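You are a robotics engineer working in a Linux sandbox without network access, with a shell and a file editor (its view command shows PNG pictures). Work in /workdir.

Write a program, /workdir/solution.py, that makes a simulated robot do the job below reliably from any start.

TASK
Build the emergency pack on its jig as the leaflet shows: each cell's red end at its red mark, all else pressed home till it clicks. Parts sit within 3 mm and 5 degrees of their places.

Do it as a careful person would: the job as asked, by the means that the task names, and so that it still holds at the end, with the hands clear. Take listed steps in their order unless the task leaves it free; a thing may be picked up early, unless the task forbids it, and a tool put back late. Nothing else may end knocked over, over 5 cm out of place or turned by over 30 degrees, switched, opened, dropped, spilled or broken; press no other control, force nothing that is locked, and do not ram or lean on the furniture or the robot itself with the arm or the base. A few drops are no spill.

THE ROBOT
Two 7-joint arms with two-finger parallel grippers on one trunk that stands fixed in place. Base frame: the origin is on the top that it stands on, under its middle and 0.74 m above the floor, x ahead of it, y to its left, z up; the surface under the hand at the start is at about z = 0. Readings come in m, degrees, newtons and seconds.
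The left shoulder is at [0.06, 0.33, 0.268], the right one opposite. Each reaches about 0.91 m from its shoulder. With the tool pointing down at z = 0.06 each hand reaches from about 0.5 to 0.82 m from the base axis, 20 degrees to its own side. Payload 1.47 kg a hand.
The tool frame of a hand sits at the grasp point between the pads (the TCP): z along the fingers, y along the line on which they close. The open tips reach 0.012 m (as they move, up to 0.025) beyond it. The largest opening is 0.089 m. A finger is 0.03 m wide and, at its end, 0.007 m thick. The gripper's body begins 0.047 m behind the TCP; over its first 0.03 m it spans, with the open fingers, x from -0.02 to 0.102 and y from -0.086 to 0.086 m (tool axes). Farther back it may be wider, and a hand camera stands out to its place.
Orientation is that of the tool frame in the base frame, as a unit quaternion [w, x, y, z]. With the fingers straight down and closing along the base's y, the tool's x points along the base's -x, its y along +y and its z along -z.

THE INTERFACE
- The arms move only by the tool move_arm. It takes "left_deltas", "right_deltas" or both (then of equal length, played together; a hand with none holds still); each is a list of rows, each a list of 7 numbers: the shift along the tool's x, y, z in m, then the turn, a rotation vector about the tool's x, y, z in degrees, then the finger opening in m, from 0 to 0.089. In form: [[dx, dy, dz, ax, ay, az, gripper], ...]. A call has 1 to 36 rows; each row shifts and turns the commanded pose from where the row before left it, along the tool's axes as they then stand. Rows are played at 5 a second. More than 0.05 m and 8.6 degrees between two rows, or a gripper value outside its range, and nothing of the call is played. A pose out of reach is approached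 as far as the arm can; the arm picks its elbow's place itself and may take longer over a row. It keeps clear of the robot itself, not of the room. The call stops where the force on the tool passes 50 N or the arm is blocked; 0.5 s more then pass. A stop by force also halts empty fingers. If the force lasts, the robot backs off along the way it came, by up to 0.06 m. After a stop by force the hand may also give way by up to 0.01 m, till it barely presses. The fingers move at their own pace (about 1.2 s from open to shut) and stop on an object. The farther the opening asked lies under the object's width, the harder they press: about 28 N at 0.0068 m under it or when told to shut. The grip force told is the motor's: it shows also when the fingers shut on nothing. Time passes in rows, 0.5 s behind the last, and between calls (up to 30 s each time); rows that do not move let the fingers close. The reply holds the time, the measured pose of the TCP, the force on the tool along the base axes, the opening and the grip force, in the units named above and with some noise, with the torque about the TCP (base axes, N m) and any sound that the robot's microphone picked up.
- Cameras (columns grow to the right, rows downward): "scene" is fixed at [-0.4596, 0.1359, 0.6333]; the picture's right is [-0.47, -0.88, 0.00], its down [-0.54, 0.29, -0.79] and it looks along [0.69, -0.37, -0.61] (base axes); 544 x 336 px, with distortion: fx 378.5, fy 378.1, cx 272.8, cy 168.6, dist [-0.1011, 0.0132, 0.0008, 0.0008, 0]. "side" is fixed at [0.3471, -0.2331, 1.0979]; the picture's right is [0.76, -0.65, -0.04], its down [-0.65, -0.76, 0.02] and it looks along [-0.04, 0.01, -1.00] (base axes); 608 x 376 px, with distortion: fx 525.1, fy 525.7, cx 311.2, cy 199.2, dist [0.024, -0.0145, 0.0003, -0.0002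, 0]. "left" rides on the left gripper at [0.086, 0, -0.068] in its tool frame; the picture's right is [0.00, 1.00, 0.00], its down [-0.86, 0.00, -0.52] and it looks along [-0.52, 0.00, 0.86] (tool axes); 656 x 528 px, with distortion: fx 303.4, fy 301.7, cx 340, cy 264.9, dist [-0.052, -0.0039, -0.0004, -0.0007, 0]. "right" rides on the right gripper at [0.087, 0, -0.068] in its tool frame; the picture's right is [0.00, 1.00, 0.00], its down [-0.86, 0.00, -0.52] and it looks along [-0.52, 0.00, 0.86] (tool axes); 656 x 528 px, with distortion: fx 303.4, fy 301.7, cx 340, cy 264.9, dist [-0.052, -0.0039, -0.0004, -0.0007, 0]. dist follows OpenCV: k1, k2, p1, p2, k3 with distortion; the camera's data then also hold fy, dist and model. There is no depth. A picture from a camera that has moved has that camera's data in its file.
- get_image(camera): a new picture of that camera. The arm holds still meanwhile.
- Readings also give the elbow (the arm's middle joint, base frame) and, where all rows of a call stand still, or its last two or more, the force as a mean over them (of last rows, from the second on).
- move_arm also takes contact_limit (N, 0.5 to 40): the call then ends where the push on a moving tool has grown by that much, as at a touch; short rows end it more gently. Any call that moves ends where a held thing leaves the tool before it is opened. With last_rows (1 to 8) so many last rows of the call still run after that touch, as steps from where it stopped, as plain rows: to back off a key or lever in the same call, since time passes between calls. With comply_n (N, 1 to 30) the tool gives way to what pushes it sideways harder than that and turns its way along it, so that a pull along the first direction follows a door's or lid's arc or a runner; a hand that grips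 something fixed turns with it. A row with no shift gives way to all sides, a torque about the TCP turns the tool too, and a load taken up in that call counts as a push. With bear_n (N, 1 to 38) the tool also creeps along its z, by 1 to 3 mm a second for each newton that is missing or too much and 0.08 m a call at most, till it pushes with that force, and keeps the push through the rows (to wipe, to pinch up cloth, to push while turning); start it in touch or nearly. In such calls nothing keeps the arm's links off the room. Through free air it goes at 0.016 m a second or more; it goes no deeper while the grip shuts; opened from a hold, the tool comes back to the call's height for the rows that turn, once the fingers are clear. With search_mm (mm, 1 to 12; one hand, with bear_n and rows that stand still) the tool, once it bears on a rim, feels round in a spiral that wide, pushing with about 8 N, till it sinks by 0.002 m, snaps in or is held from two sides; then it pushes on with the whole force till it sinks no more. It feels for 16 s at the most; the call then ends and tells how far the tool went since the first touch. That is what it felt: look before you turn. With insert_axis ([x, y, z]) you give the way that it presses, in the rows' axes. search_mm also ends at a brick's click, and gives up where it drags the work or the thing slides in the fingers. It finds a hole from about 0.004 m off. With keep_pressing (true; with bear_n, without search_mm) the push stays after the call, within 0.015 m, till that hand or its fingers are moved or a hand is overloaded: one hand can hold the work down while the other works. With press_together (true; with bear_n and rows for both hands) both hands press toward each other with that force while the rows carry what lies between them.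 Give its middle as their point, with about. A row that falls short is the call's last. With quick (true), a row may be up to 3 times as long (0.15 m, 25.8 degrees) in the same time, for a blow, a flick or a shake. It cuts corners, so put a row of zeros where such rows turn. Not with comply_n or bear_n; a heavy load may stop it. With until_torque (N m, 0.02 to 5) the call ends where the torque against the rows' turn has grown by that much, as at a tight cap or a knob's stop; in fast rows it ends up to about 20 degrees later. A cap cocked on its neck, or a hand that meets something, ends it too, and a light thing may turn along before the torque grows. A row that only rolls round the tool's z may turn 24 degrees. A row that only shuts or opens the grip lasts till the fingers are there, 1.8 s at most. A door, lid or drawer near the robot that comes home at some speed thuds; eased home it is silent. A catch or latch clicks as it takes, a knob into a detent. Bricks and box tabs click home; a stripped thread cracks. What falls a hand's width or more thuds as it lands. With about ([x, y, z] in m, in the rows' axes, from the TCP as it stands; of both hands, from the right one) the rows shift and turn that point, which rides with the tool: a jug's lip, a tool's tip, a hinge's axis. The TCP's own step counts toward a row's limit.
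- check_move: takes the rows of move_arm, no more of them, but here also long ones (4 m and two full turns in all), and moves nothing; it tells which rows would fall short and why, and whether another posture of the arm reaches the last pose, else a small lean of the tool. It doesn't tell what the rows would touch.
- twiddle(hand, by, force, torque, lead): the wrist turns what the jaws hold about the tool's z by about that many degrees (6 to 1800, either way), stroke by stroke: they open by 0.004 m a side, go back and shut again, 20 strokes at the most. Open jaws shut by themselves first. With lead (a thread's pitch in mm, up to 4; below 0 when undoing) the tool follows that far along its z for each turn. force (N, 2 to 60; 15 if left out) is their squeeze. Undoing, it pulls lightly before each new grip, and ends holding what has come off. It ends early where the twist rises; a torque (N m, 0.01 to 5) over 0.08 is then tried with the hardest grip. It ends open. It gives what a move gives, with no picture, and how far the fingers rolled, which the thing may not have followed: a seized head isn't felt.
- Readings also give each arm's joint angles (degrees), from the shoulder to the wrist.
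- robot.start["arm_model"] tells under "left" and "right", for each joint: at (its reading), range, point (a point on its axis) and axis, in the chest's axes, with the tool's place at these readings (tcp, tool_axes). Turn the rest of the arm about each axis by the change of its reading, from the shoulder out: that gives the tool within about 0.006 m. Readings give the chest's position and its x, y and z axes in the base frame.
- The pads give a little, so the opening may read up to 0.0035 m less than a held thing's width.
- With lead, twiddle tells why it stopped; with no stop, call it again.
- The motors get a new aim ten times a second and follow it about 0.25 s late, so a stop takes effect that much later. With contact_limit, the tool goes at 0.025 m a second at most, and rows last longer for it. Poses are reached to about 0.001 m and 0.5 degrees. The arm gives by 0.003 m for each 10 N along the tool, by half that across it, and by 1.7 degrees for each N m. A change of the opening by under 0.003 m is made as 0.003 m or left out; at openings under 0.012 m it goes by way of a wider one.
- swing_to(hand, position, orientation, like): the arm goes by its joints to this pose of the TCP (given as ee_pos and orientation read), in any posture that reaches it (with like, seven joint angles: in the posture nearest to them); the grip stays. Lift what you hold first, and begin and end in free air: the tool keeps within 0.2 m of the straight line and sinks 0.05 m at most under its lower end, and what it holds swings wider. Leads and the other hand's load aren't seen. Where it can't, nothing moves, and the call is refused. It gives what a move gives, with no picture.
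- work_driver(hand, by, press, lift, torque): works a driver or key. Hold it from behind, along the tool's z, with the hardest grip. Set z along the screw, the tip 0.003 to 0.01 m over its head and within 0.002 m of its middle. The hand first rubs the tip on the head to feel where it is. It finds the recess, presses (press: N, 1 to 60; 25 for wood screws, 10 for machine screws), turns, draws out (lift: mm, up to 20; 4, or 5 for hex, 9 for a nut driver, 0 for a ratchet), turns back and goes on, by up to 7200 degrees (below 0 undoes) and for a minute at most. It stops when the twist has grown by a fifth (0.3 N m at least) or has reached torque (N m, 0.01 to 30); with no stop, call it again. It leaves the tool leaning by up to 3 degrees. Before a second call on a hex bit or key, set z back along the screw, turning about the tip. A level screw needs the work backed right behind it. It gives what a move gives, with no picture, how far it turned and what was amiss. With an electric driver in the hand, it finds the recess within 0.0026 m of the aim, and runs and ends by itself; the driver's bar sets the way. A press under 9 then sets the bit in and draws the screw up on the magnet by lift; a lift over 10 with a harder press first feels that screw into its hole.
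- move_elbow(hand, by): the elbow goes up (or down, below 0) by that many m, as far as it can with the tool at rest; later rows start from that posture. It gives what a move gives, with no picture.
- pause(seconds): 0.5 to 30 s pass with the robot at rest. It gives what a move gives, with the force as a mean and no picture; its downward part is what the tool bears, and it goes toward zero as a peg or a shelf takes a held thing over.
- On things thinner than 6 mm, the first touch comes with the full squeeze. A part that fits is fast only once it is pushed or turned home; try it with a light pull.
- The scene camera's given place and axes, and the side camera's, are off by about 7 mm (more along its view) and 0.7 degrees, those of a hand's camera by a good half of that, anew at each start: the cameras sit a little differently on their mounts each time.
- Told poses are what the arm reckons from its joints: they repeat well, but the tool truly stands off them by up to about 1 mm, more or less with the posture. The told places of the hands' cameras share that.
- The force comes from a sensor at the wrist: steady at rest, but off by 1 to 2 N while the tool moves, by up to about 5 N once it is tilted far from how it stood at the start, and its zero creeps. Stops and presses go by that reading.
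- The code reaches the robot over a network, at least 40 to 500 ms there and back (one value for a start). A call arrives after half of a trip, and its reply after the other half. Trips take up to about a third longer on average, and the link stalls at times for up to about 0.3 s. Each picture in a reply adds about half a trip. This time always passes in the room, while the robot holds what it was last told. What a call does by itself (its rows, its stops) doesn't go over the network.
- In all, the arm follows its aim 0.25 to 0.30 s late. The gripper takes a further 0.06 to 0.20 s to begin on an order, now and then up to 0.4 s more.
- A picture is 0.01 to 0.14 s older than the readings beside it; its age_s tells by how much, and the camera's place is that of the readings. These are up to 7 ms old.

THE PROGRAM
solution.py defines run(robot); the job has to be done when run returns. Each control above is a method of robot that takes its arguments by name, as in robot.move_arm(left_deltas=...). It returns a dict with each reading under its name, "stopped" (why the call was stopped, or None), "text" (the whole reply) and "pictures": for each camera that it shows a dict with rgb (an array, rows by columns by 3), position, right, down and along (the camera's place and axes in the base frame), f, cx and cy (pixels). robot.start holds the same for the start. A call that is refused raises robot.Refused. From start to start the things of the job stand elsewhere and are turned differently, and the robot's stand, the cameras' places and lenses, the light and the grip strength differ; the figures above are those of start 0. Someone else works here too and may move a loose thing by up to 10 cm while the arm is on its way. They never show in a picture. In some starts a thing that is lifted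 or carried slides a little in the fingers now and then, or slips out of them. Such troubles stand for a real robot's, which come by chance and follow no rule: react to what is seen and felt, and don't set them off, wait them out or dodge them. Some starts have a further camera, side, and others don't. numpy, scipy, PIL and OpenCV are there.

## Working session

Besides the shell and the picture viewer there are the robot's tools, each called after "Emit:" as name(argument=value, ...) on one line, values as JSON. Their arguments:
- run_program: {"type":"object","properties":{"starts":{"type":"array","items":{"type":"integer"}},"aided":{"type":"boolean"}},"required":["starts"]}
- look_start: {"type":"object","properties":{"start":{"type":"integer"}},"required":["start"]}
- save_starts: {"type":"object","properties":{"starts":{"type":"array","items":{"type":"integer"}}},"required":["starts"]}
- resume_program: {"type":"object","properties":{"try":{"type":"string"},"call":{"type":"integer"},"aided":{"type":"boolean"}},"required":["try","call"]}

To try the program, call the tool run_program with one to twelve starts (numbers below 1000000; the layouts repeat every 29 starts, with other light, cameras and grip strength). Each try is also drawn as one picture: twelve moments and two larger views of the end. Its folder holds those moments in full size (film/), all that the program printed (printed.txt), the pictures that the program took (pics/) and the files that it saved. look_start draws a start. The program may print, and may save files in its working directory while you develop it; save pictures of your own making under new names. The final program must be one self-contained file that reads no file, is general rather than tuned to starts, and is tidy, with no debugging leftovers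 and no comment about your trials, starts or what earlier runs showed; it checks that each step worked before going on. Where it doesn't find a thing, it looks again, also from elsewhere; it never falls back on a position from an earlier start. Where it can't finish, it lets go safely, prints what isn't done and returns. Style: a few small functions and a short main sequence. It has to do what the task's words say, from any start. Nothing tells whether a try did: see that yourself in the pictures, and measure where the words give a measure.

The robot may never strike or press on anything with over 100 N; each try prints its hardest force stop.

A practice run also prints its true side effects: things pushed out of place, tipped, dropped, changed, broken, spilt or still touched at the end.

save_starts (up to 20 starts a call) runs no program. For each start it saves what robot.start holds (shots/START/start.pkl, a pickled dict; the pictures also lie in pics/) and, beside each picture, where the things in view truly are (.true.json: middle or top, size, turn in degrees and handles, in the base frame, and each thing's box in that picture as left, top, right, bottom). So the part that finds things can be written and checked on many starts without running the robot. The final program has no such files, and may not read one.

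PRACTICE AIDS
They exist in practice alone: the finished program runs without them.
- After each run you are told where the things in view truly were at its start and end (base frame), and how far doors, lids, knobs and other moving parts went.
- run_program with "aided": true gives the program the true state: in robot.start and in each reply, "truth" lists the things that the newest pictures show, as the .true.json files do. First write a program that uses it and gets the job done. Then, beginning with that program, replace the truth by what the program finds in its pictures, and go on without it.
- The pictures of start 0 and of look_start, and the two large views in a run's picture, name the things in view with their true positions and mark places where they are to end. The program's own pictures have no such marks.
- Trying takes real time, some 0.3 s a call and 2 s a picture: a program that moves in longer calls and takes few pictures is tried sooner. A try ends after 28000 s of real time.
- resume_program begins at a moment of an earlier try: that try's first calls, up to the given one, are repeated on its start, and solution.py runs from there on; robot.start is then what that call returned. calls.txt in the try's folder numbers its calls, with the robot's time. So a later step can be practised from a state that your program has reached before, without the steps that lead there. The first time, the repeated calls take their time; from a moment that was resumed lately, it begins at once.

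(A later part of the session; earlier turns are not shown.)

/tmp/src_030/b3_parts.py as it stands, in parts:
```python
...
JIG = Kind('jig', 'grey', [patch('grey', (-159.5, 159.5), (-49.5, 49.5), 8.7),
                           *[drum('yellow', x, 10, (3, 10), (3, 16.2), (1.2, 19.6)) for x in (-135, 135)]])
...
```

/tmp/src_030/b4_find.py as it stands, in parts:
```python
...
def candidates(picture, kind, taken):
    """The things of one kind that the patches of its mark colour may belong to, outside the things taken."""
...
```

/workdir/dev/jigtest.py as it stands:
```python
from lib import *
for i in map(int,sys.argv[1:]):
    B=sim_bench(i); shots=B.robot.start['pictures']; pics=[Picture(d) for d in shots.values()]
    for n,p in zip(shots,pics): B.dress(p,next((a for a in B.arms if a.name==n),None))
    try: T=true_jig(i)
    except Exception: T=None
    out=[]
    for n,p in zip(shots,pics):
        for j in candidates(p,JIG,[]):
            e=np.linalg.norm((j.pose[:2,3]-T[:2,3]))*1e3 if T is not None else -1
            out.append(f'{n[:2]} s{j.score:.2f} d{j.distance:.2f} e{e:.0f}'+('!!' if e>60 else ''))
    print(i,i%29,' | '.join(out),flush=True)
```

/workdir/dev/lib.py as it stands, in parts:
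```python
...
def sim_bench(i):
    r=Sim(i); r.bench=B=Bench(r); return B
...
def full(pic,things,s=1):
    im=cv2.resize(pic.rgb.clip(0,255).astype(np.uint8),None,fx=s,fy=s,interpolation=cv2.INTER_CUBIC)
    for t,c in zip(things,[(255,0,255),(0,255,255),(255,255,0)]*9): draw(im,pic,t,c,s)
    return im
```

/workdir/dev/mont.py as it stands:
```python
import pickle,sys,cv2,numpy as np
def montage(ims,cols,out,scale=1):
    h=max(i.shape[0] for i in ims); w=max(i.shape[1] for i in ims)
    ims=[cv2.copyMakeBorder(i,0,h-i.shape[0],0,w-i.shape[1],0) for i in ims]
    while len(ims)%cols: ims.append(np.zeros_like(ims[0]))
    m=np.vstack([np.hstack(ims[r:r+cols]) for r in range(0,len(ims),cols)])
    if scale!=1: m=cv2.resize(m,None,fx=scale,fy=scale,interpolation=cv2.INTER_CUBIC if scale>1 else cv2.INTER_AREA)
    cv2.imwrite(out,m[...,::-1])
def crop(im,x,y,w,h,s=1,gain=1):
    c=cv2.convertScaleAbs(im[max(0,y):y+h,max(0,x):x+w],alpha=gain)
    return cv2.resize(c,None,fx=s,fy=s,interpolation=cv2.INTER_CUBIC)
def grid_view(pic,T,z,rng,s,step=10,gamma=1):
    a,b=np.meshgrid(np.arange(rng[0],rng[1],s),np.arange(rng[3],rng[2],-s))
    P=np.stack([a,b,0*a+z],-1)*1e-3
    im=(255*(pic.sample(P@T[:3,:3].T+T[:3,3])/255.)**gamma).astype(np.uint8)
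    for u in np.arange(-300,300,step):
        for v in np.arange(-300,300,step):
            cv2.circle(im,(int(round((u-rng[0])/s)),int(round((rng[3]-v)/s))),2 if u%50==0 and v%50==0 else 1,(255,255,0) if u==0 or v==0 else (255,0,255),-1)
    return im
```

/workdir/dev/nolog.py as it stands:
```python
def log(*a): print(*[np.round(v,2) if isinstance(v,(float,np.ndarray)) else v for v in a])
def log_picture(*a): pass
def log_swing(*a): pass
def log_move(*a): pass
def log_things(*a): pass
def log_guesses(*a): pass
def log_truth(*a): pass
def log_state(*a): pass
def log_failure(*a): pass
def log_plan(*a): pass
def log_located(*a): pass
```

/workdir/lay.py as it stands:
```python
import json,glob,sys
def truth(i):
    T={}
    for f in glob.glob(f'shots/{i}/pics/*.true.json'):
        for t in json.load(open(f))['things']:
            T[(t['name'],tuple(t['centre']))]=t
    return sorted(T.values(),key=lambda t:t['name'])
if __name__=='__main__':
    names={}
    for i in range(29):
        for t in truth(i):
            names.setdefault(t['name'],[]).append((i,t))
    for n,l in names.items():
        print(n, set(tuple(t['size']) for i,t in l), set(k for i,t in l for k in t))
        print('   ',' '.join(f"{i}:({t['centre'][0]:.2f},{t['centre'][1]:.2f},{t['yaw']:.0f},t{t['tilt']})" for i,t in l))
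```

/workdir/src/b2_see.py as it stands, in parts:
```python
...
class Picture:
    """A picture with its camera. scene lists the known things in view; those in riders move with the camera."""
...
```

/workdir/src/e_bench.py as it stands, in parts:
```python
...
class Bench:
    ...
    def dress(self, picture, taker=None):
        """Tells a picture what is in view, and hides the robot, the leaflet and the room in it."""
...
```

```bash
cd /workdir; cat dev/lay.py | head -30; cat r; cat src/b3_parts.py | head -75
```

```text
#!/bin/bash
cd /workdir; cat > /tmp/t_$$.py; OMP_NUM_THREADS=1 PYTHONPATH=$PYTHONPATH:/workdir/dev python3 /tmp/t_$$.py "$@"
# ---------------------------------------------------------------- the parts and their places

def resting(shape, *turns):
    """The poses in which a shape lies on the bench after these turns, its middle over the origin."""
    poses = [shift(*-moved(T, shape.middle)) @ T for T in turns]
    return [raised(T, -moved(T, shape.corners)[:, 2].min()) for T in poses]


class Kind:
    """A kind of thing. It is recognised by its mark colour, and looks the same after its twin turns.

    It is held over the point hold (x, y, lowest fingertip height), across width, with the camera facing along
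    facing. It first meets its seat entry millimetres above it, and is past all rims below the height inside.
    A push fit clicks, the others drop in. One that is let go above its seat is then pressed on its top.
    socket is the size of the hole in its bottom.
    """

    def __init__(self, name, mark, pieces, hold=(0, 0, 0), facing=0, width=0, entry=0, clicks=False, twins=(0,),
                 socket=None):
        self.name, self.mark, self.shape, self.socket = name, CODE[mark], Shape(*pieces), socket
        self.hold, self.facing, self.width, self.entry = np.multiply(hold, MM), facing, width * MM, entry * MM
        self.clicks, self.twins = clicks, [turn(z=angle) for angle in twins]
        self.inside = max(2.2, entry - 1.5 if clicks else .45 * entry) * MM
        self.small, self.let_go = self.shape.size.max() < .025, 0.
        falls = [turn(x=90), turn(y=90), turn(x=180)] if self.small else []
        self.rests = resting(self.shape, turn(), *falls)


def brick(name, colour, size, socket, hold, facing, *marks):
    body = box(colour, about(0, size[0]), about(0, size[1]), (0, size[2]), .7)
    return Kind(name, colour, [body, *marks], hold, facing, size[0 if facing else 1], 6.4, True, (0, 180), socket)


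def knob(name, colour, stem):
    pieces = [drum(colour, 0, 0, (7.3, 3), (7.9, 3.8), (7.9, 11.7), (5.8, 13.8)), drum(colour, 0, 0, (stem, 0), (stem, 3))]
    return Kind(name, colour, pieces, (0, 0, 4.5), 0, 16, 3.4, True, range(0, 360, 30))


def hood(colour, half, closed):
    """The walls of the lid and of the cover, closed at one end."""
    return [box(colour, (-half, half), (-28.9, 28.9), (27.5, 29.9)),
            box(colour, (closed * (half - 2.5), closed * half), (-28.9, 28.9), (0, 29.9)),
            *[box(colour, (-half, half), (side * 26.5, side * 28.9), (0, 29.9)) for side in (-1, 1)]]


BAYS = ((34.25, 1), (68.5, -1), (102.75, 1))
JIG = Kind('jig', 'grey', [patch('grey', (-159.5, 159.5), (-49.5, 49.5), 8.7),
                           *[drum('yellow', x, 10, (3, 10), (3, 16.2), (1.2, 19.6)) for x in (-135, 135)]])
JIG.rests = [np.eye(4)]
LEAFLET = Kind('leaflet', 'grey', [patch('white', (-210, 210), (3, 305), 0)])
LEAN = turn(x=60)
CASE = Kind('case', 'red', [
    box('white', (-128, 128), (-29, 29), (0, 3.7)), box('white', (-142, 142), (1, 19), (0, 3.6)),
    *[box('white', (-125, 125), (23 * side, 26 * side), (1, 10.7)) for side in (-1, 1)],
    *[box('white', (122 * side, 125 * side), (-26, 26), (1, 10.7)) for side in (-1, 1)],
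    *[box('white', about(x + side, 2.5), (-16, 16), (1, 16)) for x, _ in BAYS for side in (-13.25, 13.25)],
    *[box('white', about(-111, 5.6), about(y, 9.6), (1, 10.3)) for y in (-11.75, 11.75)],
    *[patch('red', about(x, 16), about(14.8 * side, 10.2), 3.7) for x, side in BAYS]], (10, 0, 5), 0, 52, 9.6)
BOARD = Kind('board', 'yellow', [
    box('olive', (-53, 53), (-22, 22), (0, 1.6)),
    patch('orange', about(-42, 15.3), about(11.2, 20.4), 1.6), box('black', about(-42, 5.6), about(11.2, 11), (1, 7.6)),
    patch('lime', about(-42, 15.3), about(-11.2, 20.4), 1.6), box('black', about(-42, 5.6), about(-11.2, 8), (1, 7.6)),
    patch('blue', about(-5, 18.2), about(10.5, 18.4), 1.6), box('black', about(-5, 9.6), about(10.5, 8.3), (1, 7.6)),
    patch('red', about(-5, 20.2), about(-13, 13.1), 1.6), box('black', about(-5, 11), about(-13, 3.9), (1, 7.6)),
    *[box('yellow', (20, 38), (2.5 * side, 10 * side), (1.6, 18.5), .8) for side in (-1, 1)],
    box('black', (19.8, 38.2), (-3.45, 3.45), (1.6, 18.8)),
    *[drum('black', 46, y, (3.7, 1.6), (3.7, 10.4)) for y in (-4, -14)]], (25, 0, 8), 0, 20, 6.5)
FUSE = brick('fuse', 'red', (19, 11, 16), (11.5, 4.5), (0, 0, 6), 0, patch('white', (-4.5, 4.5), (-1.6, 1.6), 16))
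RELAY = brick('relay', 'blue', (17, 16, 16.7), (10, 9), (0, 9.5, 6), 90, patch('white', (-5.5, 5.5), (-4, 4), 16.7))
GREEN = brick('green terminal', 'lime', (13, 16, 16), (6, 8.5), (0, 2, 6), 90,
              *[spot('metal', 0, y, 2, 16) for y in (-4, 4)])
ORANGE = brick('orange terminal', 'orange', (13, 19, 16), (6, 11.5), (0, 4, 6), 90,
               *[spot('metal', 0, y, 2, 16) for y in (-6, 0, 6)])
CORD = brick('cord grip', 'black', (12, 18, 17), (6, 10), (0, 4, 10.5), 90)
CORD.let_go = 3.2 * MM  # any lower, the terminals leave the fingers no room to opencat: dev/lay.py: No such file or directory
```

```bash
cd /workdir; cat lay.py | head -30; sed -n 75,140p src/b3_parts.py; cat src/f_plan.py
```

```text
import json,glob,sys
def truth(i):
    T={}
    for f in glob.glob(f'shots/{i}/pics/*.true.json'):
        for t in json.load(open(f))['things']:
            T[(t['name'],tuple(t['centre']))]=t
    return sorted(T.values(),key=lambda t:t['name'])
if __name__=='__main__':
    names={}
    for i in range(29):
        for t in truth(i):
            names.setdefault(t['name'],[]).append((i,t))
    for n,l in names.items():
        print(n, set(tuple(t['size']) for i,t in l), set(k for i,t in l for k in t))
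        print('   ',' '.join(f"{i}:({t['centre'][0]:.2f},{t['centre'][1]:.2f},{t['yaw']:.0f},t{t['tilt']})" for i,t in l))
CORD.let_go = 3.2 * MM  # any lower, the terminals leave the fingers no room to open
CELL = Kind('cell', 'yellow', [(colour, points[:, [1, 2, 0]] + (0, 0, 11.5)) for colour, points in (
    drum('yellow', 0, 0, (10.2, -21.2), (11.45, -20), (11.45, 11)), spot('metal', 0, 0, 5, 21.2),
    drum('red', 0, 0, (11.45, 11), (11.45, 20), (10.2, 21.2)))], (0, 0, 9), 0, 43, 13)
CELL.twins = [shift(z=.0115) @ turn(y=angle) @ shift(z=-.0115) for angle in (0, -15, 15, -30, 30)]
CELL.rests = [raised(CELL.rests[0], 3.5 * MM), CELL.rests[0]]
LID = Kind('lid', 'green', [*hood('white', 96, 1), patch('green', (-10, 90), (-23, 23), 29.9),
                            *[spot(colour, x, 0, 10.5, 29.9) for colour, x in (('red', -70), ('green', -35))],
                            *[spot('white', x, 0, 8.3, 29.95) for x in (-70, -35)]], (5, 0, 10), 0, 58, 7, True)
COVER = Kind('cover', 'yellow', [*hood('grey', 30, -1), ('yellow', np.array([
    (x, y, z) for x, y in ((-14.1, -11.9), (14.1, -11.9), (0, 13.8)) for z in (29.9, 29.95)]))], (0, 0, 10), 0, 58, 7, True)
LENS, BUTTON = knob('lens', 'green', 3.5), knob('button', 'red', 4.5)


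Step = collections.namedtuple('Step', 'kind parent seat')


def step(kind, parent, x, y, z, yaw=0):
    return Step(kind, parent, shift(x * MM, y * MM, z * MM) @ turn(z=yaw))


# The leaflet's steps: each part, what it goes on, and where. On the jig, x runs from the terminals to the cells.
STEPS = [step(CASE, JIG, 0, 0, 10), step(BOARD, CASE, -42, 0, 6),
         step(FUSE, BOARD, -5, -13, 1.6), step(RELAY, BOARD, -5, 10.5, 1.6),
         step(GREEN, BOARD, -42, -11.2, 1.6, 180), step(ORANGE, BOARD, -42, 11.2, 1.6),
         step(CORD, CASE, -111, -11.75, 4, 180), step(CORD, CASE, -111, 11.75, 4),
         *[step(CELL, CASE, x, 0, 3.7, 90 - 90 * side) for x, side in BAYS],
         step(LID, CASE, 32, 0, 3.7), step(COVER, CASE, -98, 0, 3.7),
         step(LENS, LID, -35, 0, 26.5), step(BUTTON, LID, -70, 0, 26.5)]
KINDS = sorted({step.kind.name: step.kind for step in STEPS}.values(), key=lambda kind: -kind.shape.size.max())


class Thing:
    """A thing where it was last seen, from how far, and how well it matched. A stray one may lie on other things."""

    def __init__(self, kind, pose, distance=0., score=1.):
        self.kind, self.pose, self.distance, self.score = kind, pose, distance, score
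        self.sure = self.stray = False

    @property
    def middle(self):
        return moved(self.pose, self.kind.shape.middle)

    @property
    def corners(self):
        return moved(self.pose, self.kind.shape.corners)

    @property
    def upright(self):
        return self.pose[2, 2] > .8

    @property
    def merit(self):
        return self.score - self.distance + .3 * self.sure + .3 * (not self.kind.small)

    def block(self):
        return block(self.pose @ shift(*self.kind.shape.middle), self.kind.shape.size / 2)

    def pieces(self):
        """The thing as obstacles, piece by piece."""
        bounds = [(hull.min_bound, hull.max_bound) for hull in self.kind.shape.hulls]
        return [block(self.pose @ shift(*(low + high) / 2), (high - low) / 2) for low, high in bounds]


# ---------------------------------------------------------------- planning how to take and put a part

LIFT = .036
AWKWARD = 3.5  # the cost above which it pays to move a part to a better place first
TIP_FROM, TIP_TO = 15, -64  # the pitch of the hand in taking a part that lies on its side, and in standing it up

Plan = collections.namedtuple('Plan', 'purpose cost arm pose grasp width goal')


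def pinch(point, yaw, pitch, floor, width, back=0.):
    """The tool with its fingertips over a point, or back from it toward the camera, their lowest corner at floor."""
    tips = shift(point[0], point[1], floor + .0143 * abs(np.sin(np.radians(pitch)))) @ turn(z=yaw) @ shift(x=-back)
    return tips @ down(0, pitch) @ shift(z=-tip_reach(width))


def span(thing, yaw):
    """How wide a thing is for fingers whose camera faces along yaw."""
    return np.ptp(moved(turn(z=-yaw), thing.corners)[:, 1])


def best_grasps(purpose, bench, thing, tools, width, extra=0., twins=(np.eye(4),)):
    """For each arm that can take a thing with one of these tool poses, given for each of its twins, the best way."""
    others = [other for other in bench.things if other is not thing]
    for arm in bench.arms:
        cost = arm.costs(tools, width + SLACK, others, LIFT)[1] + (extra(arm) if callable(extra) else extra)
        if cost.min() < np.inf:
            pose = thing.pose @ twins[cost.argmin() * len(twins) // len(tools)]
            yield Plan(purpose, cost.min(), arm, pose, inverse(pose) @ tools[cost.argmin()], width, None)


def seating_plans(bench, thing, seat):
    """Ways to take an upright thing so that the same hold brings it into its seat."""
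    kind = thing.kind
    pitches, offsets = ((0, -12, 12, -28, 28), (0, -.04, .04, -.08, .08)) if kind is CASE else ((0, -12, 12), [0])
    ways = np.array(list(itertools.product((0, 180), pitches, offsets)))
    grasps = np.array([pinch(kind.hold + (along, 0, 0), kind.facing + side, pitch, kind.hold[2], kind.width)
                       for side, pitch, along in ways])

    def at_seat(arm):
        cost = arm.costs(seat @ grasps, kind.width + SLACK, [], LIFT)[1] + abs(ways[:, 1:]) @ (1 / 8, 12)
        return np.concatenate([cost + 2 * abs(twin[2, 0]) for twin in kind.twins])

    tools = np.concatenate([thing.pose @ twin @ grasps for twin in kind.twins])
    return best_grasps('seat', bench, thing, tools, kind.width, at_seat, kind.twins)


def tipping_plans(bench, thing):
    """Ways to take a small thing by the corners of the pads, so that a quarter turn brings its top further up."""
    top, floor = thing.pose[:3, 2], 1.3 * MM if thing.kind.small else thing.middle[2]
    for way in [top] if abs(top[2]) < .7 else [side * thing.pose[:3, axis] for axis in (0, 1) for side in (-1, 1)]:
        yaw = heading(-way)
        back = .0165 - span(thing, yaw + 90) / 2
        tools = [pinch(thing.middle, yaw, TIP_FROM, floor, span(thing, yaw), back)]
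        yield from best_grasps('tip', bench, thing, tools, span(thing, yaw))


def moving_plans(bench, thing):
    """Ways to take a thing just to put it elsewhere: the hand may lean far, and be askew or off its middle."""
    kind, corners = thing.kind, thing.corners
    floor = moved(thing.pose, kind.hold)[2] + 3.5 * MM * (kind is BOARD)
    floor = max(corners[:, 2].min(), 0) + 1.5 * MM if kind.small else floor
    level = heading(thing.pose[:3, np.argmin(abs(thing.pose[2, :2]))])
    choices = (range(-40, 41, 20), range(-2, 3), (0, 3.5, 7)) if thing.stray else (range(-60, 41, 10), range(-1, 2), [0])
    ways = np.array(list(itertools.product((0, 180), *choices)))
    for skew in range(0, 180, 18):
        frame = turn(z=level + skew)
        solid = moved(inverse(frame), corners[corners[:, 2] > floor])
        middle, (length, width, _) = (solid.min(0) + solid.max(0)) / 2, np.ptp(solid, axis=0)
        if width + SLACK < OPEN:
            stride = .04 if length > .1 else .005
            tools = [pinch(moved(frame, middle + (along * stride, 0, 0)), level + skew + side, pitch, floor + higher * MM,
                           width, -np.clip(.3 * pitch, -9, 9) * MM) for side, pitch, along, higher in ways]
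            askew = abs(np.sin(np.radians(2 * skew))) * (len(kind.twins) < 12)
            yield from best_grasps('move', bench, thing, tools, width, abs(ways[:, 1:]) @ (1 / 40, .6, .25) + 1.5 * askew)


def next_plans(bench, thing, seat):
    return sorted(seating_plans(bench, thing, seat) if thing.upright else tipping_plans(bench, thing),
                  key=lambda plan: plan.cost)


def with_goal(bench, thing, seat, plan, limit):
    """The plan with a free spot to put the thing on, from which the next step costs less than limit; or None."""
    tool, tipping = thing.pose @ plan.grasp, plan.purpose == 'tip'
    pitch = TIP_TO - TIP_FROM if tipping else 0
    posed = resting(thing.kind.shape, tool @ turn(y=-pitch) @ inverse(plan.grasp))[0]
    ended = resting(thing.kind.shape, tool @ turn(y=90 * tipping) @ inverse(plan.grasp))[0]
    others = [other for other in bench.things if other is not thing]
    hand = hand_balls(plan.width + SLACK)
    hand = moved(posed @ plan.grasp, hand[moved(posed @ plan.grasp, hand[:, :3])[:, 2] - hand[:, 3] < .035, :3])
    random, squares = np.random.default_rng(bench.failures), bench.squares.reshape(-1, 3)
    squares = squares[abs(np.linalg.norm(squares[:, :2] - plan.arm.chain.foot, axis=1) - .48) < .24]
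    spots = planar(*squares[random.integers(len(squares), size=4000), :2].T, random.uniform(0, 360, 4000))
    room = np.minimum(bench.openness(spots, moved(posed, thing.kind.shape.frame()), thing) - .02,
                      bench.openness(spots, hand, thing) - .012)
    places = spots[:, :3, 3]
    dislike = sum(np.linalg.norm(places - end, axis=1) for end in (thing.middle, bench.jig.middle))
    dislike += 4 * (.15 - clearance(balls_at(places + (0, 0, .1)), bench.tall, .15)) + 8 * np.maximum(0, .15 - places[:, 0])
    keep = np.flatnonzero(room > 0)[np.argsort((dislike + (.6 + bench.failures) * random.random(len(spots)))[room > 0])[:200]]
    if not len(keep):
        return None
    cost = plan.arm.costs(spots[keep] @ posed @ plan.grasp, plan.width + SLACK, others, LIFT)[1]
    cost += 1.5 * dislike[keep] + np.maximum(0, 1 - room[keep] / .03)
    plans = []
    for rank, i in enumerate(np.argsort(cost)[:80]):
        if cost[i] < np.inf and not (plans and (rank > 12 or cost[i] > min(plan.cost for plan in plans) - .5)):
            then = [step.cost for step in next_plans(bench, Thing(thing.kind, spots[keep[i]] @ ended), seat)]
            plans += [plan._replace(cost=cost[i] + c, goal=spots[keep[i]] @ posed) for c in then[:1] if c < limit]
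    return min(plans, key=lambda plan: plan.cost, default=None)


def choose_plan(bench, thing, seat):
    """How to go on with a thing: to its seat, upright, or to a better place."""
    direct = [] if thing.stray and thing.kind.small and not thing.sure else next_plans(bench, thing, seat)

    def options():
        yield from (plan for plan in direct if plan.cost < AWKWARD)
        moves = sorted(moving_plans(bench, thing), key=lambda plan: plan.cost)
        yield from sorted(direct + [plan._replace(cost=plan.cost + 1) for plan in moves[:6]], key=lambda plan: plan.cost)

    limit = direct[0].cost - .7 if thing.upright and direct else np.inf
    for plan in options():
        plan = plan if plan.purpose == 'seat' else with_goal(bench, thing, seat, plan, limit)
        if plan:
            return plan
    bench.explore(bench.jig.middle)
    raise Trouble(f'no way was found to take the {thing.kind.name}')
```

```bash
cd /workdir; cat src/g_work.py; cat src/a_geom.py
```

```text
# ---------------------------------------------------------------- taking and putting

def hover(arm, tool, height):
    """Swings to this height over a tool pose."""
    q, cost = arm.costs([tool], arm.opening, [], height, -1)
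    if cost[0] == np.inf:
        raise Trouble(f'the {arm.name} arm cannot reach the place')
    arm.swing(q[0])


def take(bench, thing, plan):
    """Takes a thing as planned and lifts it."""
    arm, thing.pose = plan.arm, plan.pose
    arm.prepare_grip(plan.width + SLACK)
    hover(arm, thing.pose @ plan.grasp, LIFT)
    thing.sure = False
    for _ in range(3):
        before, picture = thing.pose, arm.picture()
        pose, support = settle(thing, [picture], (10, 5, 3, 2), (3, 3, 0, 0, 0, 8 * (len(thing.kind.twins) < 12)))
        log('over', thing.kind.name, np.multiply(gap(before, pose), (1e3, 1)), support, agreement(picture, thing.kind, pose))  #dev
        if support < (.4 if thing.kind.small and not bench.failures else .17):
            raise Trouble(f'the {thing.kind.name} is no longer where it was seen')
        thing.pose = pose
        arm.line(raised(pose @ plan.grasp, LIFT - .012))
        if gap(before, pose)[0] < 2.5 * MM:
            break
    log_truth(bench, thing)  #dev
    if arm.line(thing.pose @ plan.grasp, .004, contact_limit=6)['stopped']:
        raise Trouble(f'the fingers met something on the way to the {thing.kind.name}')
    arm.grip(0)
    if not (.006 if plan.purpose == 'move' else plan.width - 4.5 * MM) < arm.width < 1.14 * plan.width:
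        arm.grip(plan.width + SLACK)
        raise Trouble(f'the fingers did not close on the {thing.kind.name}')
    arm.load, arm.held, arm.holding = thing, inverse(arm.pose) @ thing.pose, (arm.width, arm.squeeze)
    bench.loose.remove(thing)
    bench.bare |= bench.footprint(thing)
    arm.rise(LIFT)


def release(arm, tool, slack=.01):
    """Lets go of the held thing. The hand springs aside then, so it returns to the tool pose before it rises."""
    thing, arm.load = arm.load, None
    thing.pose = arm.pose @ arm.held
    arm.grip(min(arm.width + slack, OPEN))
    arm.aim = arm.pose
    if abs((inverse(tool) @ arm.pose)[1, 3]) > slack / 8:
        arm.line(raised(tool, MM))
    arm.rise(LIFT)
    return thing


def put(bench, arm, goal):
    """Sets the held thing down on the bench."""
    tool = goal @ inverse(arm.held)
    hover(arm, tool, LIFT)
    if not arm.line(raised(tool, 3 * MM), .004, contact_limit=6)['stopped']:
        arm.line(raised(tool, -2 * MM), .0007, contact_limit=4)
    thing = release(arm, arm.pose)
    thing.sure = not thing.stray
    bench.loose.append(thing)


def clear_hands(bench):
    """Brings the hands up into free air, and puts what they hold back where it was taken."""
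    for arm in bench.arms:
        if arm.pose[2, 3] < .09:
            arm.rise(.1 - arm.pose[2, 3], contact_limit=15)
        if arm.load:
            put(bench, arm, arm.load.pose)


# ---------------------------------------------------------------- seating

PLAY = 2.2 * MM  # a part that is this close above its seat has entered it


def measure_hold(arm, picture):
    """How the held thing sits in the fingers; it may have slid along them or, more rarely, turned between them."""
    tool, around = inverse(arm.mount @ arm.correction), shift(z=tip_reach(arm.width) - .006)

    def fit(slide, sigma, reaches, doubt):
        def held(x):
            return around @ nudge(x) @ shift(z=slide * MM) @ inverse(around) @ arm.held

        x, support = adjust([(picture, arm.load)], lambda x: [tool @ held(x)], sigma, reaches)
        return support - doubt - .15 * min(abs(x[0]), 1.2), held(x)

    fits = [fit(slide, (.5, .5, .6, 0, 0, .5), (6, 3, 2), .012 * abs(slide) + .08 * (slide < 0))
            for slide in np.arange(-7.5, 10.1, 2.5)]
    merit, pose = max(*fits, fit(0, (4, .5, 4, .3, 6, .5), (24, 12, 6, 3, 2), .22), key=lambda fit: fit[0])
    log('hold', (inverse(around) @ pose @ inverse(arm.held) @ around)[:3, 3] * 1e3, rotation_vector(pose @ inverse(arm.held)), merit)  #dev
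    if merit < .05:
        raise Trouble(f'the {arm.load.kind.name} is not in the fingers as it should be')
    return pose


def measure_seat(bench, pictures, step):
    """Where a step's seat is, going by the edges of the jig in the pictures."""
    jig, support = settle(bench.jig, pictures, (6, 3, 2), (.7, .7, .6, .15, .15, .3))
    log('parent', np.r_[(inverse(bench.jig.pose) @ jig)[:3, 3] * 1e3, rotation_vector(inverse(bench.jig.pose) @ jig), [0] * 6], support)  #dev
    return jig @ inverse(bench.jig.pose) @ bench.seat(step) if support > .4 else bench.seat(step)


def line_up(bench, arm, step):
    """Brings the held part just over its seat; returns the pose of the tool with the part home."""
    tool, pictures = bench.seat(step) @ inverse(arm.held), []
    top = max(thing.corners[:, 2].max() for thing in (bench.jig, *bench.seated))
    height = top + .012 - bench.seat(step)[2, 3]
    hover(arm, tool, height)
    for _ in range(3):
        pictures.append(arm.picture())
        before, arm.held = tool, measure_hold(arm, pictures[-1])
        tool = measure_seat(bench, pictures, step) @ inverse(arm.held)
        arm.line(raised(tool, height))
        if np.less(gap(before, tool), (2.5 * MM, 2)).all():
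            break
    arm.line(raised(tool, step.kind.entry + 3 * MM), .004, contact_limit=5)
    log('aim', (inverse(tool) @ arm.pose)[:3, 3] * 1e3, rotation_vector(inverse(tool) @ arm.pose))  #dev
    return tool


def press(arm, tool, forces):
    """Presses harder and harder until there is a click, or the tool is past where the part would be home."""
    for force in forces:
        if not arm.bench.clicked and arm.above(tool) > -2 * MM:
            arm.bear(force)
            log('press', force, (inverse(tool) @ arm.pose)[:3, 3] * 1e3, rotation_vector(inverse(tool) @ arm.pose))  #dev


def enter(arm, tool, kind):
    """Goes down with the held part and, if it lands on a rim, feels for its seat; False if something is in the way."""
    firm = kind.clicks and not kind.let_go
    rim = kind.inside if not firm else -PLAY if kind.socket else PLAY
    arm.line(raised(tool, kind.let_go or -2 * MM), .001, contact_limit=3)
    touch = arm.pose
    log('touch', (inverse(tool) @ arm.pose)[:3, 3] * 1e3)  #dev
    if arm.above(tool) > kind.entry + 4.5 * MM:
        return False
    if arm.above(tool) > rim:
        press(arm, tool, (10, 17) if firm else (9,))
    if not arm.bench.clicked and arm.above(touch) > -1.5 * MM and arm.above(tool) > rim:
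        arm.bear(2)
        arm.stay(4, bear_n=12 if firm else 9, search_mm=4, insert_axis=(-arm.pose[2, :3]).tolist())
        log('search', (inverse(tool) @ arm.pose)[:3, 3] * 1e3, rotation_vector(inverse(tool) @ arm.pose))  #dev
        aside = (arm.pose - tool)[:2, 3]
        arm.line(shift(*aside * max(0, 1 - MM / np.linalg.norm(aside)), arm.above(tool)) @ tool)
    return True


def push_home(arm, tool, kind):
    """Presses the held part in and eases off, or holds it where it is to be let go; returns the tool's pose there."""
    if kind.let_go and not arm.bench.clicked:
        while arm.above(tool) < kind.let_go - .7 * MM and arm.aim[2, 3] < tool[2, 3] + .012:
            arm.rise(kind.let_go - arm.above(tool))
        return arm.pose
    press(arm, tool, (17, 24, 30, 36) if kind.clicks else ())
    arm.bear(18)
    log('home', (inverse(tool) @ arm.pose)[:3, 3] * 1e3, rotation_vector(inverse(tool) @ arm.pose))  #dev
    home = arm.pose
    arm.bear(2)
    return home


def height_left(arm, tool):
    """How far the held part still is above its seat; it may have slid up between the fingers."""
    if arm.bench.clicked:
        return 0.
    if arm.load.kind.let_go:
        return arm.above(tool)
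    seat = tool @ arm.held
    arm.held = measure_hold(arm, arm.picture())
    log('engaged', (arm.pose @ arm.held - seat)[:3, 3] * 1e3)  #dev
    return (arm.pose @ arm.held - seat)[2, 3]


def press_on_top(bench, thing):
    """Presses a part home with the shut fingertips; returns the arm, and whether the top is felt at its height."""
    kind, ways = thing.kind, np.array(list(itertools.product((0, 180), (0, -8, 8, -16, 16))))
    tools = [thing.pose @ pinch(kind.hold, kind.facing + side, pitch, kind.shape.high[2], 0) for side, pitch in ways]

    def extra(arm):
        return abs(ways[:, 1]) / 5 + [gap(arm.pose, tool)[1] / 180 for tool in tools] + arm.parked

    for plan in sorted(best_grasps('press', bench, thing, tools, 0, extra), key=lambda plan: plan.cost):
        arm, top = plan.arm, thing.pose @ plan.grasp
        arm.prepare_grip(0)
        hover(arm, top, LIFT - .01)
        arm.line(raised(top, kind.entry + 3 * MM), .004, contact_limit=5)
        arm.line(raised(top, -4 * MM), .001, contact_limit=3)
        log('top touch', (inverse(top) @ arm.pose)[:3, 3] * 1e3)  #dev
        if arm.above(top) < kind.entry + 3 * MM:
            press(arm, top, (12, 20, 26, 32, 38) if kind.clicks else ())
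            arm.bear(20)
        height = arm.above(top)
        log('top height', height * 1e3)  #dev
        arm.bear(2)
        arm.rise(LIFT)
        arm.prepare_grip(kind.width + SLACK)
        return arm, -3 * MM < height < 1.7 * MM
    raise Trouble(f'no hand can press on the {kind.name}')


def sits_well(bench, picture, thing, parent):
    """Whether a picture shows a part down in its place."""
    views = [(picture, each) for each in {bench.jig: 0, parent: 0, thing: 0}]
    around = shift(*thing.middle)

    def pose(each, x):
        return around @ nudge(x) @ nudge(x[6:] * (each is thing)) @ inverse(around) @ each.pose

    x, _ = adjust(views, lambda x: [inverse(picture.camera) @ pose(each, x) for _, each in views],
                  (.7, .7, .6, .15, .15, .3, .4, .4, 3, 2, 2, 1), (10, 5, 3, 2))
    support = adjust([(picture, thing)], lambda _: [inverse(picture.camera) @ pose(thing, x)], (1,), (2,))[1]
    log('sits', x[:6], x[6:], support, agreement(picture, thing.kind, pose(thing, x)))  #dev
    return support > .2 and x[8] < (4 if bench.clicked else 2.5) and np.linalg.norm(x[9:]) < 5


def is_home(bench, thing, parent, arm):
    """Whether a part gives two signs out of three: its click, its look from an arm above it, its height to the touch."""
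    if arm and (bench.clicked or not thing.kind.clicks) and sits_well(bench, arm.picture(), thing, parent):
        return True
    arm, felt = press_on_top(bench, thing)
    signs = [felt, bench.clicked or not thing.kind.clicks]
    return all(signs) or any(signs) and sits_well(bench, arm.picture(), thing, parent)


def confirm(bench, step, arm=None):
    """Counts the part in a step's seat as fitted if it is home, and as astray if it is not."""
    thing = Thing(step.kind, bench.seat(step))
    bench.seated.append(thing)
    with contextlib.suppress(Trouble):
        if is_home(bench, thing, bench.parent(step), arm):
            return
    thing.stray = True
    bench.loose.append(bench.seated.pop())
    raise Trouble(f'the {step.kind.name} is not home')


def seat_part(bench, arm, step):
    """Puts the held part into its seat, presses it home and checks it."""
    bench.clicked = False
    for _ in range(3):
        tool = line_up(bench, arm, step)
        if enter(arm, tool, step.kind):
            home = push_home(arm, tool, step.kind)
            height = height_left(arm, tool)
            if height < step.kind.inside:
                release(arm, home, .003 if max(height, 0) < step.kind.let_go / 2 else .01)
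                return confirm(bench, step, arm if height < 1.2 * MM else None)
        arm.rise(.015)
    raise Trouble(f'the {step.kind.name} did not go into its seat')


def fell_in(thing, seat):
    """Whether a part lies so far in its seat that it only needs pressing."""
    corners = thing.kind.shape.corners
    offsets = [abs(moved(thing.pose @ twin, corners) - moved(seat, corners)).max(0) for twin in thing.kind.twins]
    return np.less(offsets, (3 * MM, 3 * MM, thing.kind.inside)).all(1).any()


# ---------------------------------------------------------------- the job

def fit_part(bench, step):
    """Finds the part for a step and seats it, standing it up or moving it first where that is needed."""
    bench.failures, bench.clicked, seat = 0, False, bench.seat(step)
    for _ in range(16):
        try:
            clear_hands(bench)
            thing = bench.find(step)
            if fell_in(thing, seat):
                bench.loose.remove(thing)
                return confirm(bench, step)
            plan = choose_plan(bench, thing, seat)
            log_plan(bench, thing, plan)  #dev
            take(bench, thing, plan)
            if plan.purpose == 'seat':
                return seat_part(bench, plan.arm, step)
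            put(bench, plan.arm, plan.goal)
            thing.stray = False
        except Trouble as trouble:
            print(f'Trying again: {trouble}.')
            bench.failures += 1
            log_failure(bench, trouble)  #dev
    raise Trouble(f'the {step.kind.name} could not be fitted')


def prepare(bench):
    bench.find_jig()
    bench.make_room()
    bench.calibrate()
    bench.survey()


def withdraw(bench):
    """Leaves the hands empty and clear of the work."""
    with contextlib.suppress(Trouble):
        clear_hands(bench)
    for arm in bench.arms:
        with contextlib.suppress(Trouble):
            if arm.load:
                arm.rise(-arm.pose[2, 3], step=.004, contact_limit=5)
                release(arm, arm.pose)
            if arm.rest is not None:
                arm.park()


def run(robot):
    bench = Bench(robot)
    try:
        prepare(bench)
        for step in STEPS[len(bench.seated):]:
            log_state(bench)  #dev
            fit_part(bench, step)
        print('The pack is built.')
    except (Trouble, robot.Refused) as trouble:
        print(f'Stopped: {trouble}. Not fitted:', ', '.join(step.kind.name for step in STEPS[len(bench.seated):]))
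    withdraw(bench)
"""Builds the emergency pack on its jig, in the order of the leaflet.

Every part is found and measured with the hand cameras against a model of its shape. A part that lies
on its side or out of good reach is first stood up or moved to a free spot. It is then taken from
above, lined up with its seat in one picture, pressed till it clicks and looked at once more.
Poses are 4 x 4 matrices in the base frame, in metres; the shapes of the parts are in millimetres.
"""
import collections
import contextlib
import copy
import functools
import itertools

import cv2
import numpy as np
from scipy.spatial import ConvexHull
from scipy.spatial.transform import Rotation

MM = 1e-3


class Trouble(Exception):
    """A step did not work out."""


# ---------------------------------------------------------------- poses

def shift(x=0., y=0., z=0.):
    T = np.eye(4)
    T[:3, 3] = x, y, z
    return T


def turn(x=0., y=0., z=0.):
    """The rotation by a rotation vector in degrees."""
    T = np.eye(4)
    T[:3, :3] = cv2.Rodrigues(np.radians([x, y, z]))[0]
    return T


def inverse(T):
    return np.linalg.inv(T)


def moved(T, points):
    return np.asarray(points) @ T[:3, :3].T + T[:3, 3]


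def rotation_vector(T):
    return Rotation.from_matrix(T[:3, :3]).as_rotvec(degrees=True)


def gap(A, B):
    """How far two poses are apart: metres and degrees."""
    D = inverse(A) @ B
    return np.linalg.norm(D[:3, 3]), np.linalg.norm(rotation_vector(D))


def heading(v):
    return np.degrees(np.arctan2(v[1], v[0]))


def down(yaw=0., pitch=0.):
    """The tool pointing down, its camera facing along yaw; pitch swings the fingers that way."""
    return turn(z=yaw) @ turn(y=180 - pitch)


def raised(T, height):
    return shift(z=height) @ T


def spun(T, point, x=0., y=0., yaw=0.):
    """A pose turned about the upright through a point, and shifted along the bench."""
    return shift(point[0] + x, point[1] + y) @ turn(z=yaw) @ shift(-point[0], -point[1]) @ T


def nudge(x):
    """A small change of pose: millimetres and degrees."""
    return shift(*np.multiply(x[:3], MM)) @ turn(*x[3:6])
```

```bash
cd /workdir; export PYTHONPATH=$PYTHONPATH:/workdir/dev; (OMP_NUM_THREADS=1 python3 dev/jigtest.py $(seq 0 43) > /tmp/j1 2>&1 &  OMP_NUM_THREADS=1 python3 dev/jigtest.py $(seq 44 86) 105 134 > /tmp/j2 2>&1; wait); cat /tmp/j1 /tmp/j2 | grep -E '!!|nan' | sed 's/ d[0-9.]* / /g; s/s0\././g'
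```

```text
0 0 sc .58 e19 | ri .70 e8 | le .73 e6 | si .56 e670!! | si .80 e4 | si .53 e727!!
2 2 sc .82 e5 | sc .63 e539!! | ri .74 e7 | le .70 e10 | si .92 e7
10 10 sc .81 e18 | le .53 e90!! | si .86 e19
13 13 ri .63 e7 | si .78 e16 | si .53 e488!!
14 14 sc .79 e12 | ri .67 e4 | le .59 e192!!
17 17 sc .57 e826!! | sc .79 e4 | ri .76 e10 | ri .53 e1227!! | ri .51 e346!! | le .72 e7 | si .91 e20
21 21 sc .80 e9 | le .78 e5 | le .58 e514!! | si .89 e8
23 23 sc .81 e5 | ri .87 e4 | le .50 e122!! | le .67 e3 | si .82 e8
24 24 sc .78 e10 | sc .63 e781!! | ri .78 e3 | le .77 e10
25 25 sc .80 e12 | ri .82 e1 | le .96 e3 | si .82 e7 | si .60 e480!!
27 27 sc .78 e21 | ri .91 e3 | le .51 e142!! | le .79 e4 | si .82 e8 | si .60 e592!!
29 0 sc .63 e11 | ri .71 e7 | le .67 e8 | si .61 e679!! | si .81 e16 | si .55 e741!!
30 1 sc .79 e15 | sc .62 e507!! | ri .98 e4 | le .89 e3 | si .68 e12
31 2 sc .87 e6 | le .60 e137!! | le .89 e6 | si .82 e9
33 4 sc .81 e16 | ri .85 e5 | le .60 e32 | si .75 e12 | si .54 e468!!
35 6 sc .74 e7 | ri .54 e22 | le .66 e9 | si .76 e14 | si .67 e764!!
37 8 sc .78 e6 | si .66 e813!! | si .81 e6
39 10 ri .95 e3 | le .64 e151!! | le .77 e6 | si .76 e12
47 18 sc .78 e10 | ri .67 e570!! | ri .71 e33 | le .55 e14 | si .81 e5
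50 21 sc .78 e16 | le .88 e4 | le .56 e537!! | si .80 e12
51 22 sc .62 e938!! | sc .76 e6 | ri .91 e8 | le .71 e6 | si .78 e5
52 23 sc .80 e5 | sc .63 e491!! | ri .93 e7 | le .55 e126!! | le .71 e3 | si .70 e24
57 28 sc .80 e2 | ri .72 e6 | ri .57 e279!! | le .79 e12 | si .67 e19
59 1 sc .79 e14 | ri .60 e17 | le .78 e8 | si .81 e0 | si .54 e642!!
60 2 sc .80 e12 | ri .61 e136!! | ri .90 e5 | le .95 e2 | si .79 e8
62 4 sc .85 e6 | sc .52 e682!! | ri .90 e1 | le .82 e4
63 5 sc .75 e25 | le .59 e166!! | le .93 e3 | si .81 e11
68 10 sc .76 e17 | ri .61 e139!! | ri .97 e8 | le .66 e7
73 15 sc .81 e21 | ri .82 e3 | le .93 e3 | si .89 e14 | si .51 e698!!
74 16 sc .82 e10 | ri .72 e11 | le .72 e4 | si .70 e873!! | si .78 e9
86 28 sc .81 e7 | le .86 e7 | le .56 e621!! | si .74 e19
134 18 sc .76 e9 | ri .65 e578!! | ri .73 e34 | le .69 e16 | si .82 e6
```

```bash
cd /workdir; ./r <<'E'
from lib import *
ims=[]
for i in (47,):
    B=sim_bench(i); shots=B.robot.start['pictures']; pics=[Picture(d) for d in shots.values()]
    for n,p in zip(shots,pics):
        B.dress(p,next((a for a in B.arms if a.name==n),None))
        ims.append(full(p,list(candidates(p,JIG,[]))))
montage(ims,2,'/workdir/view/a.png')
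E
```

```text
(no output)
```

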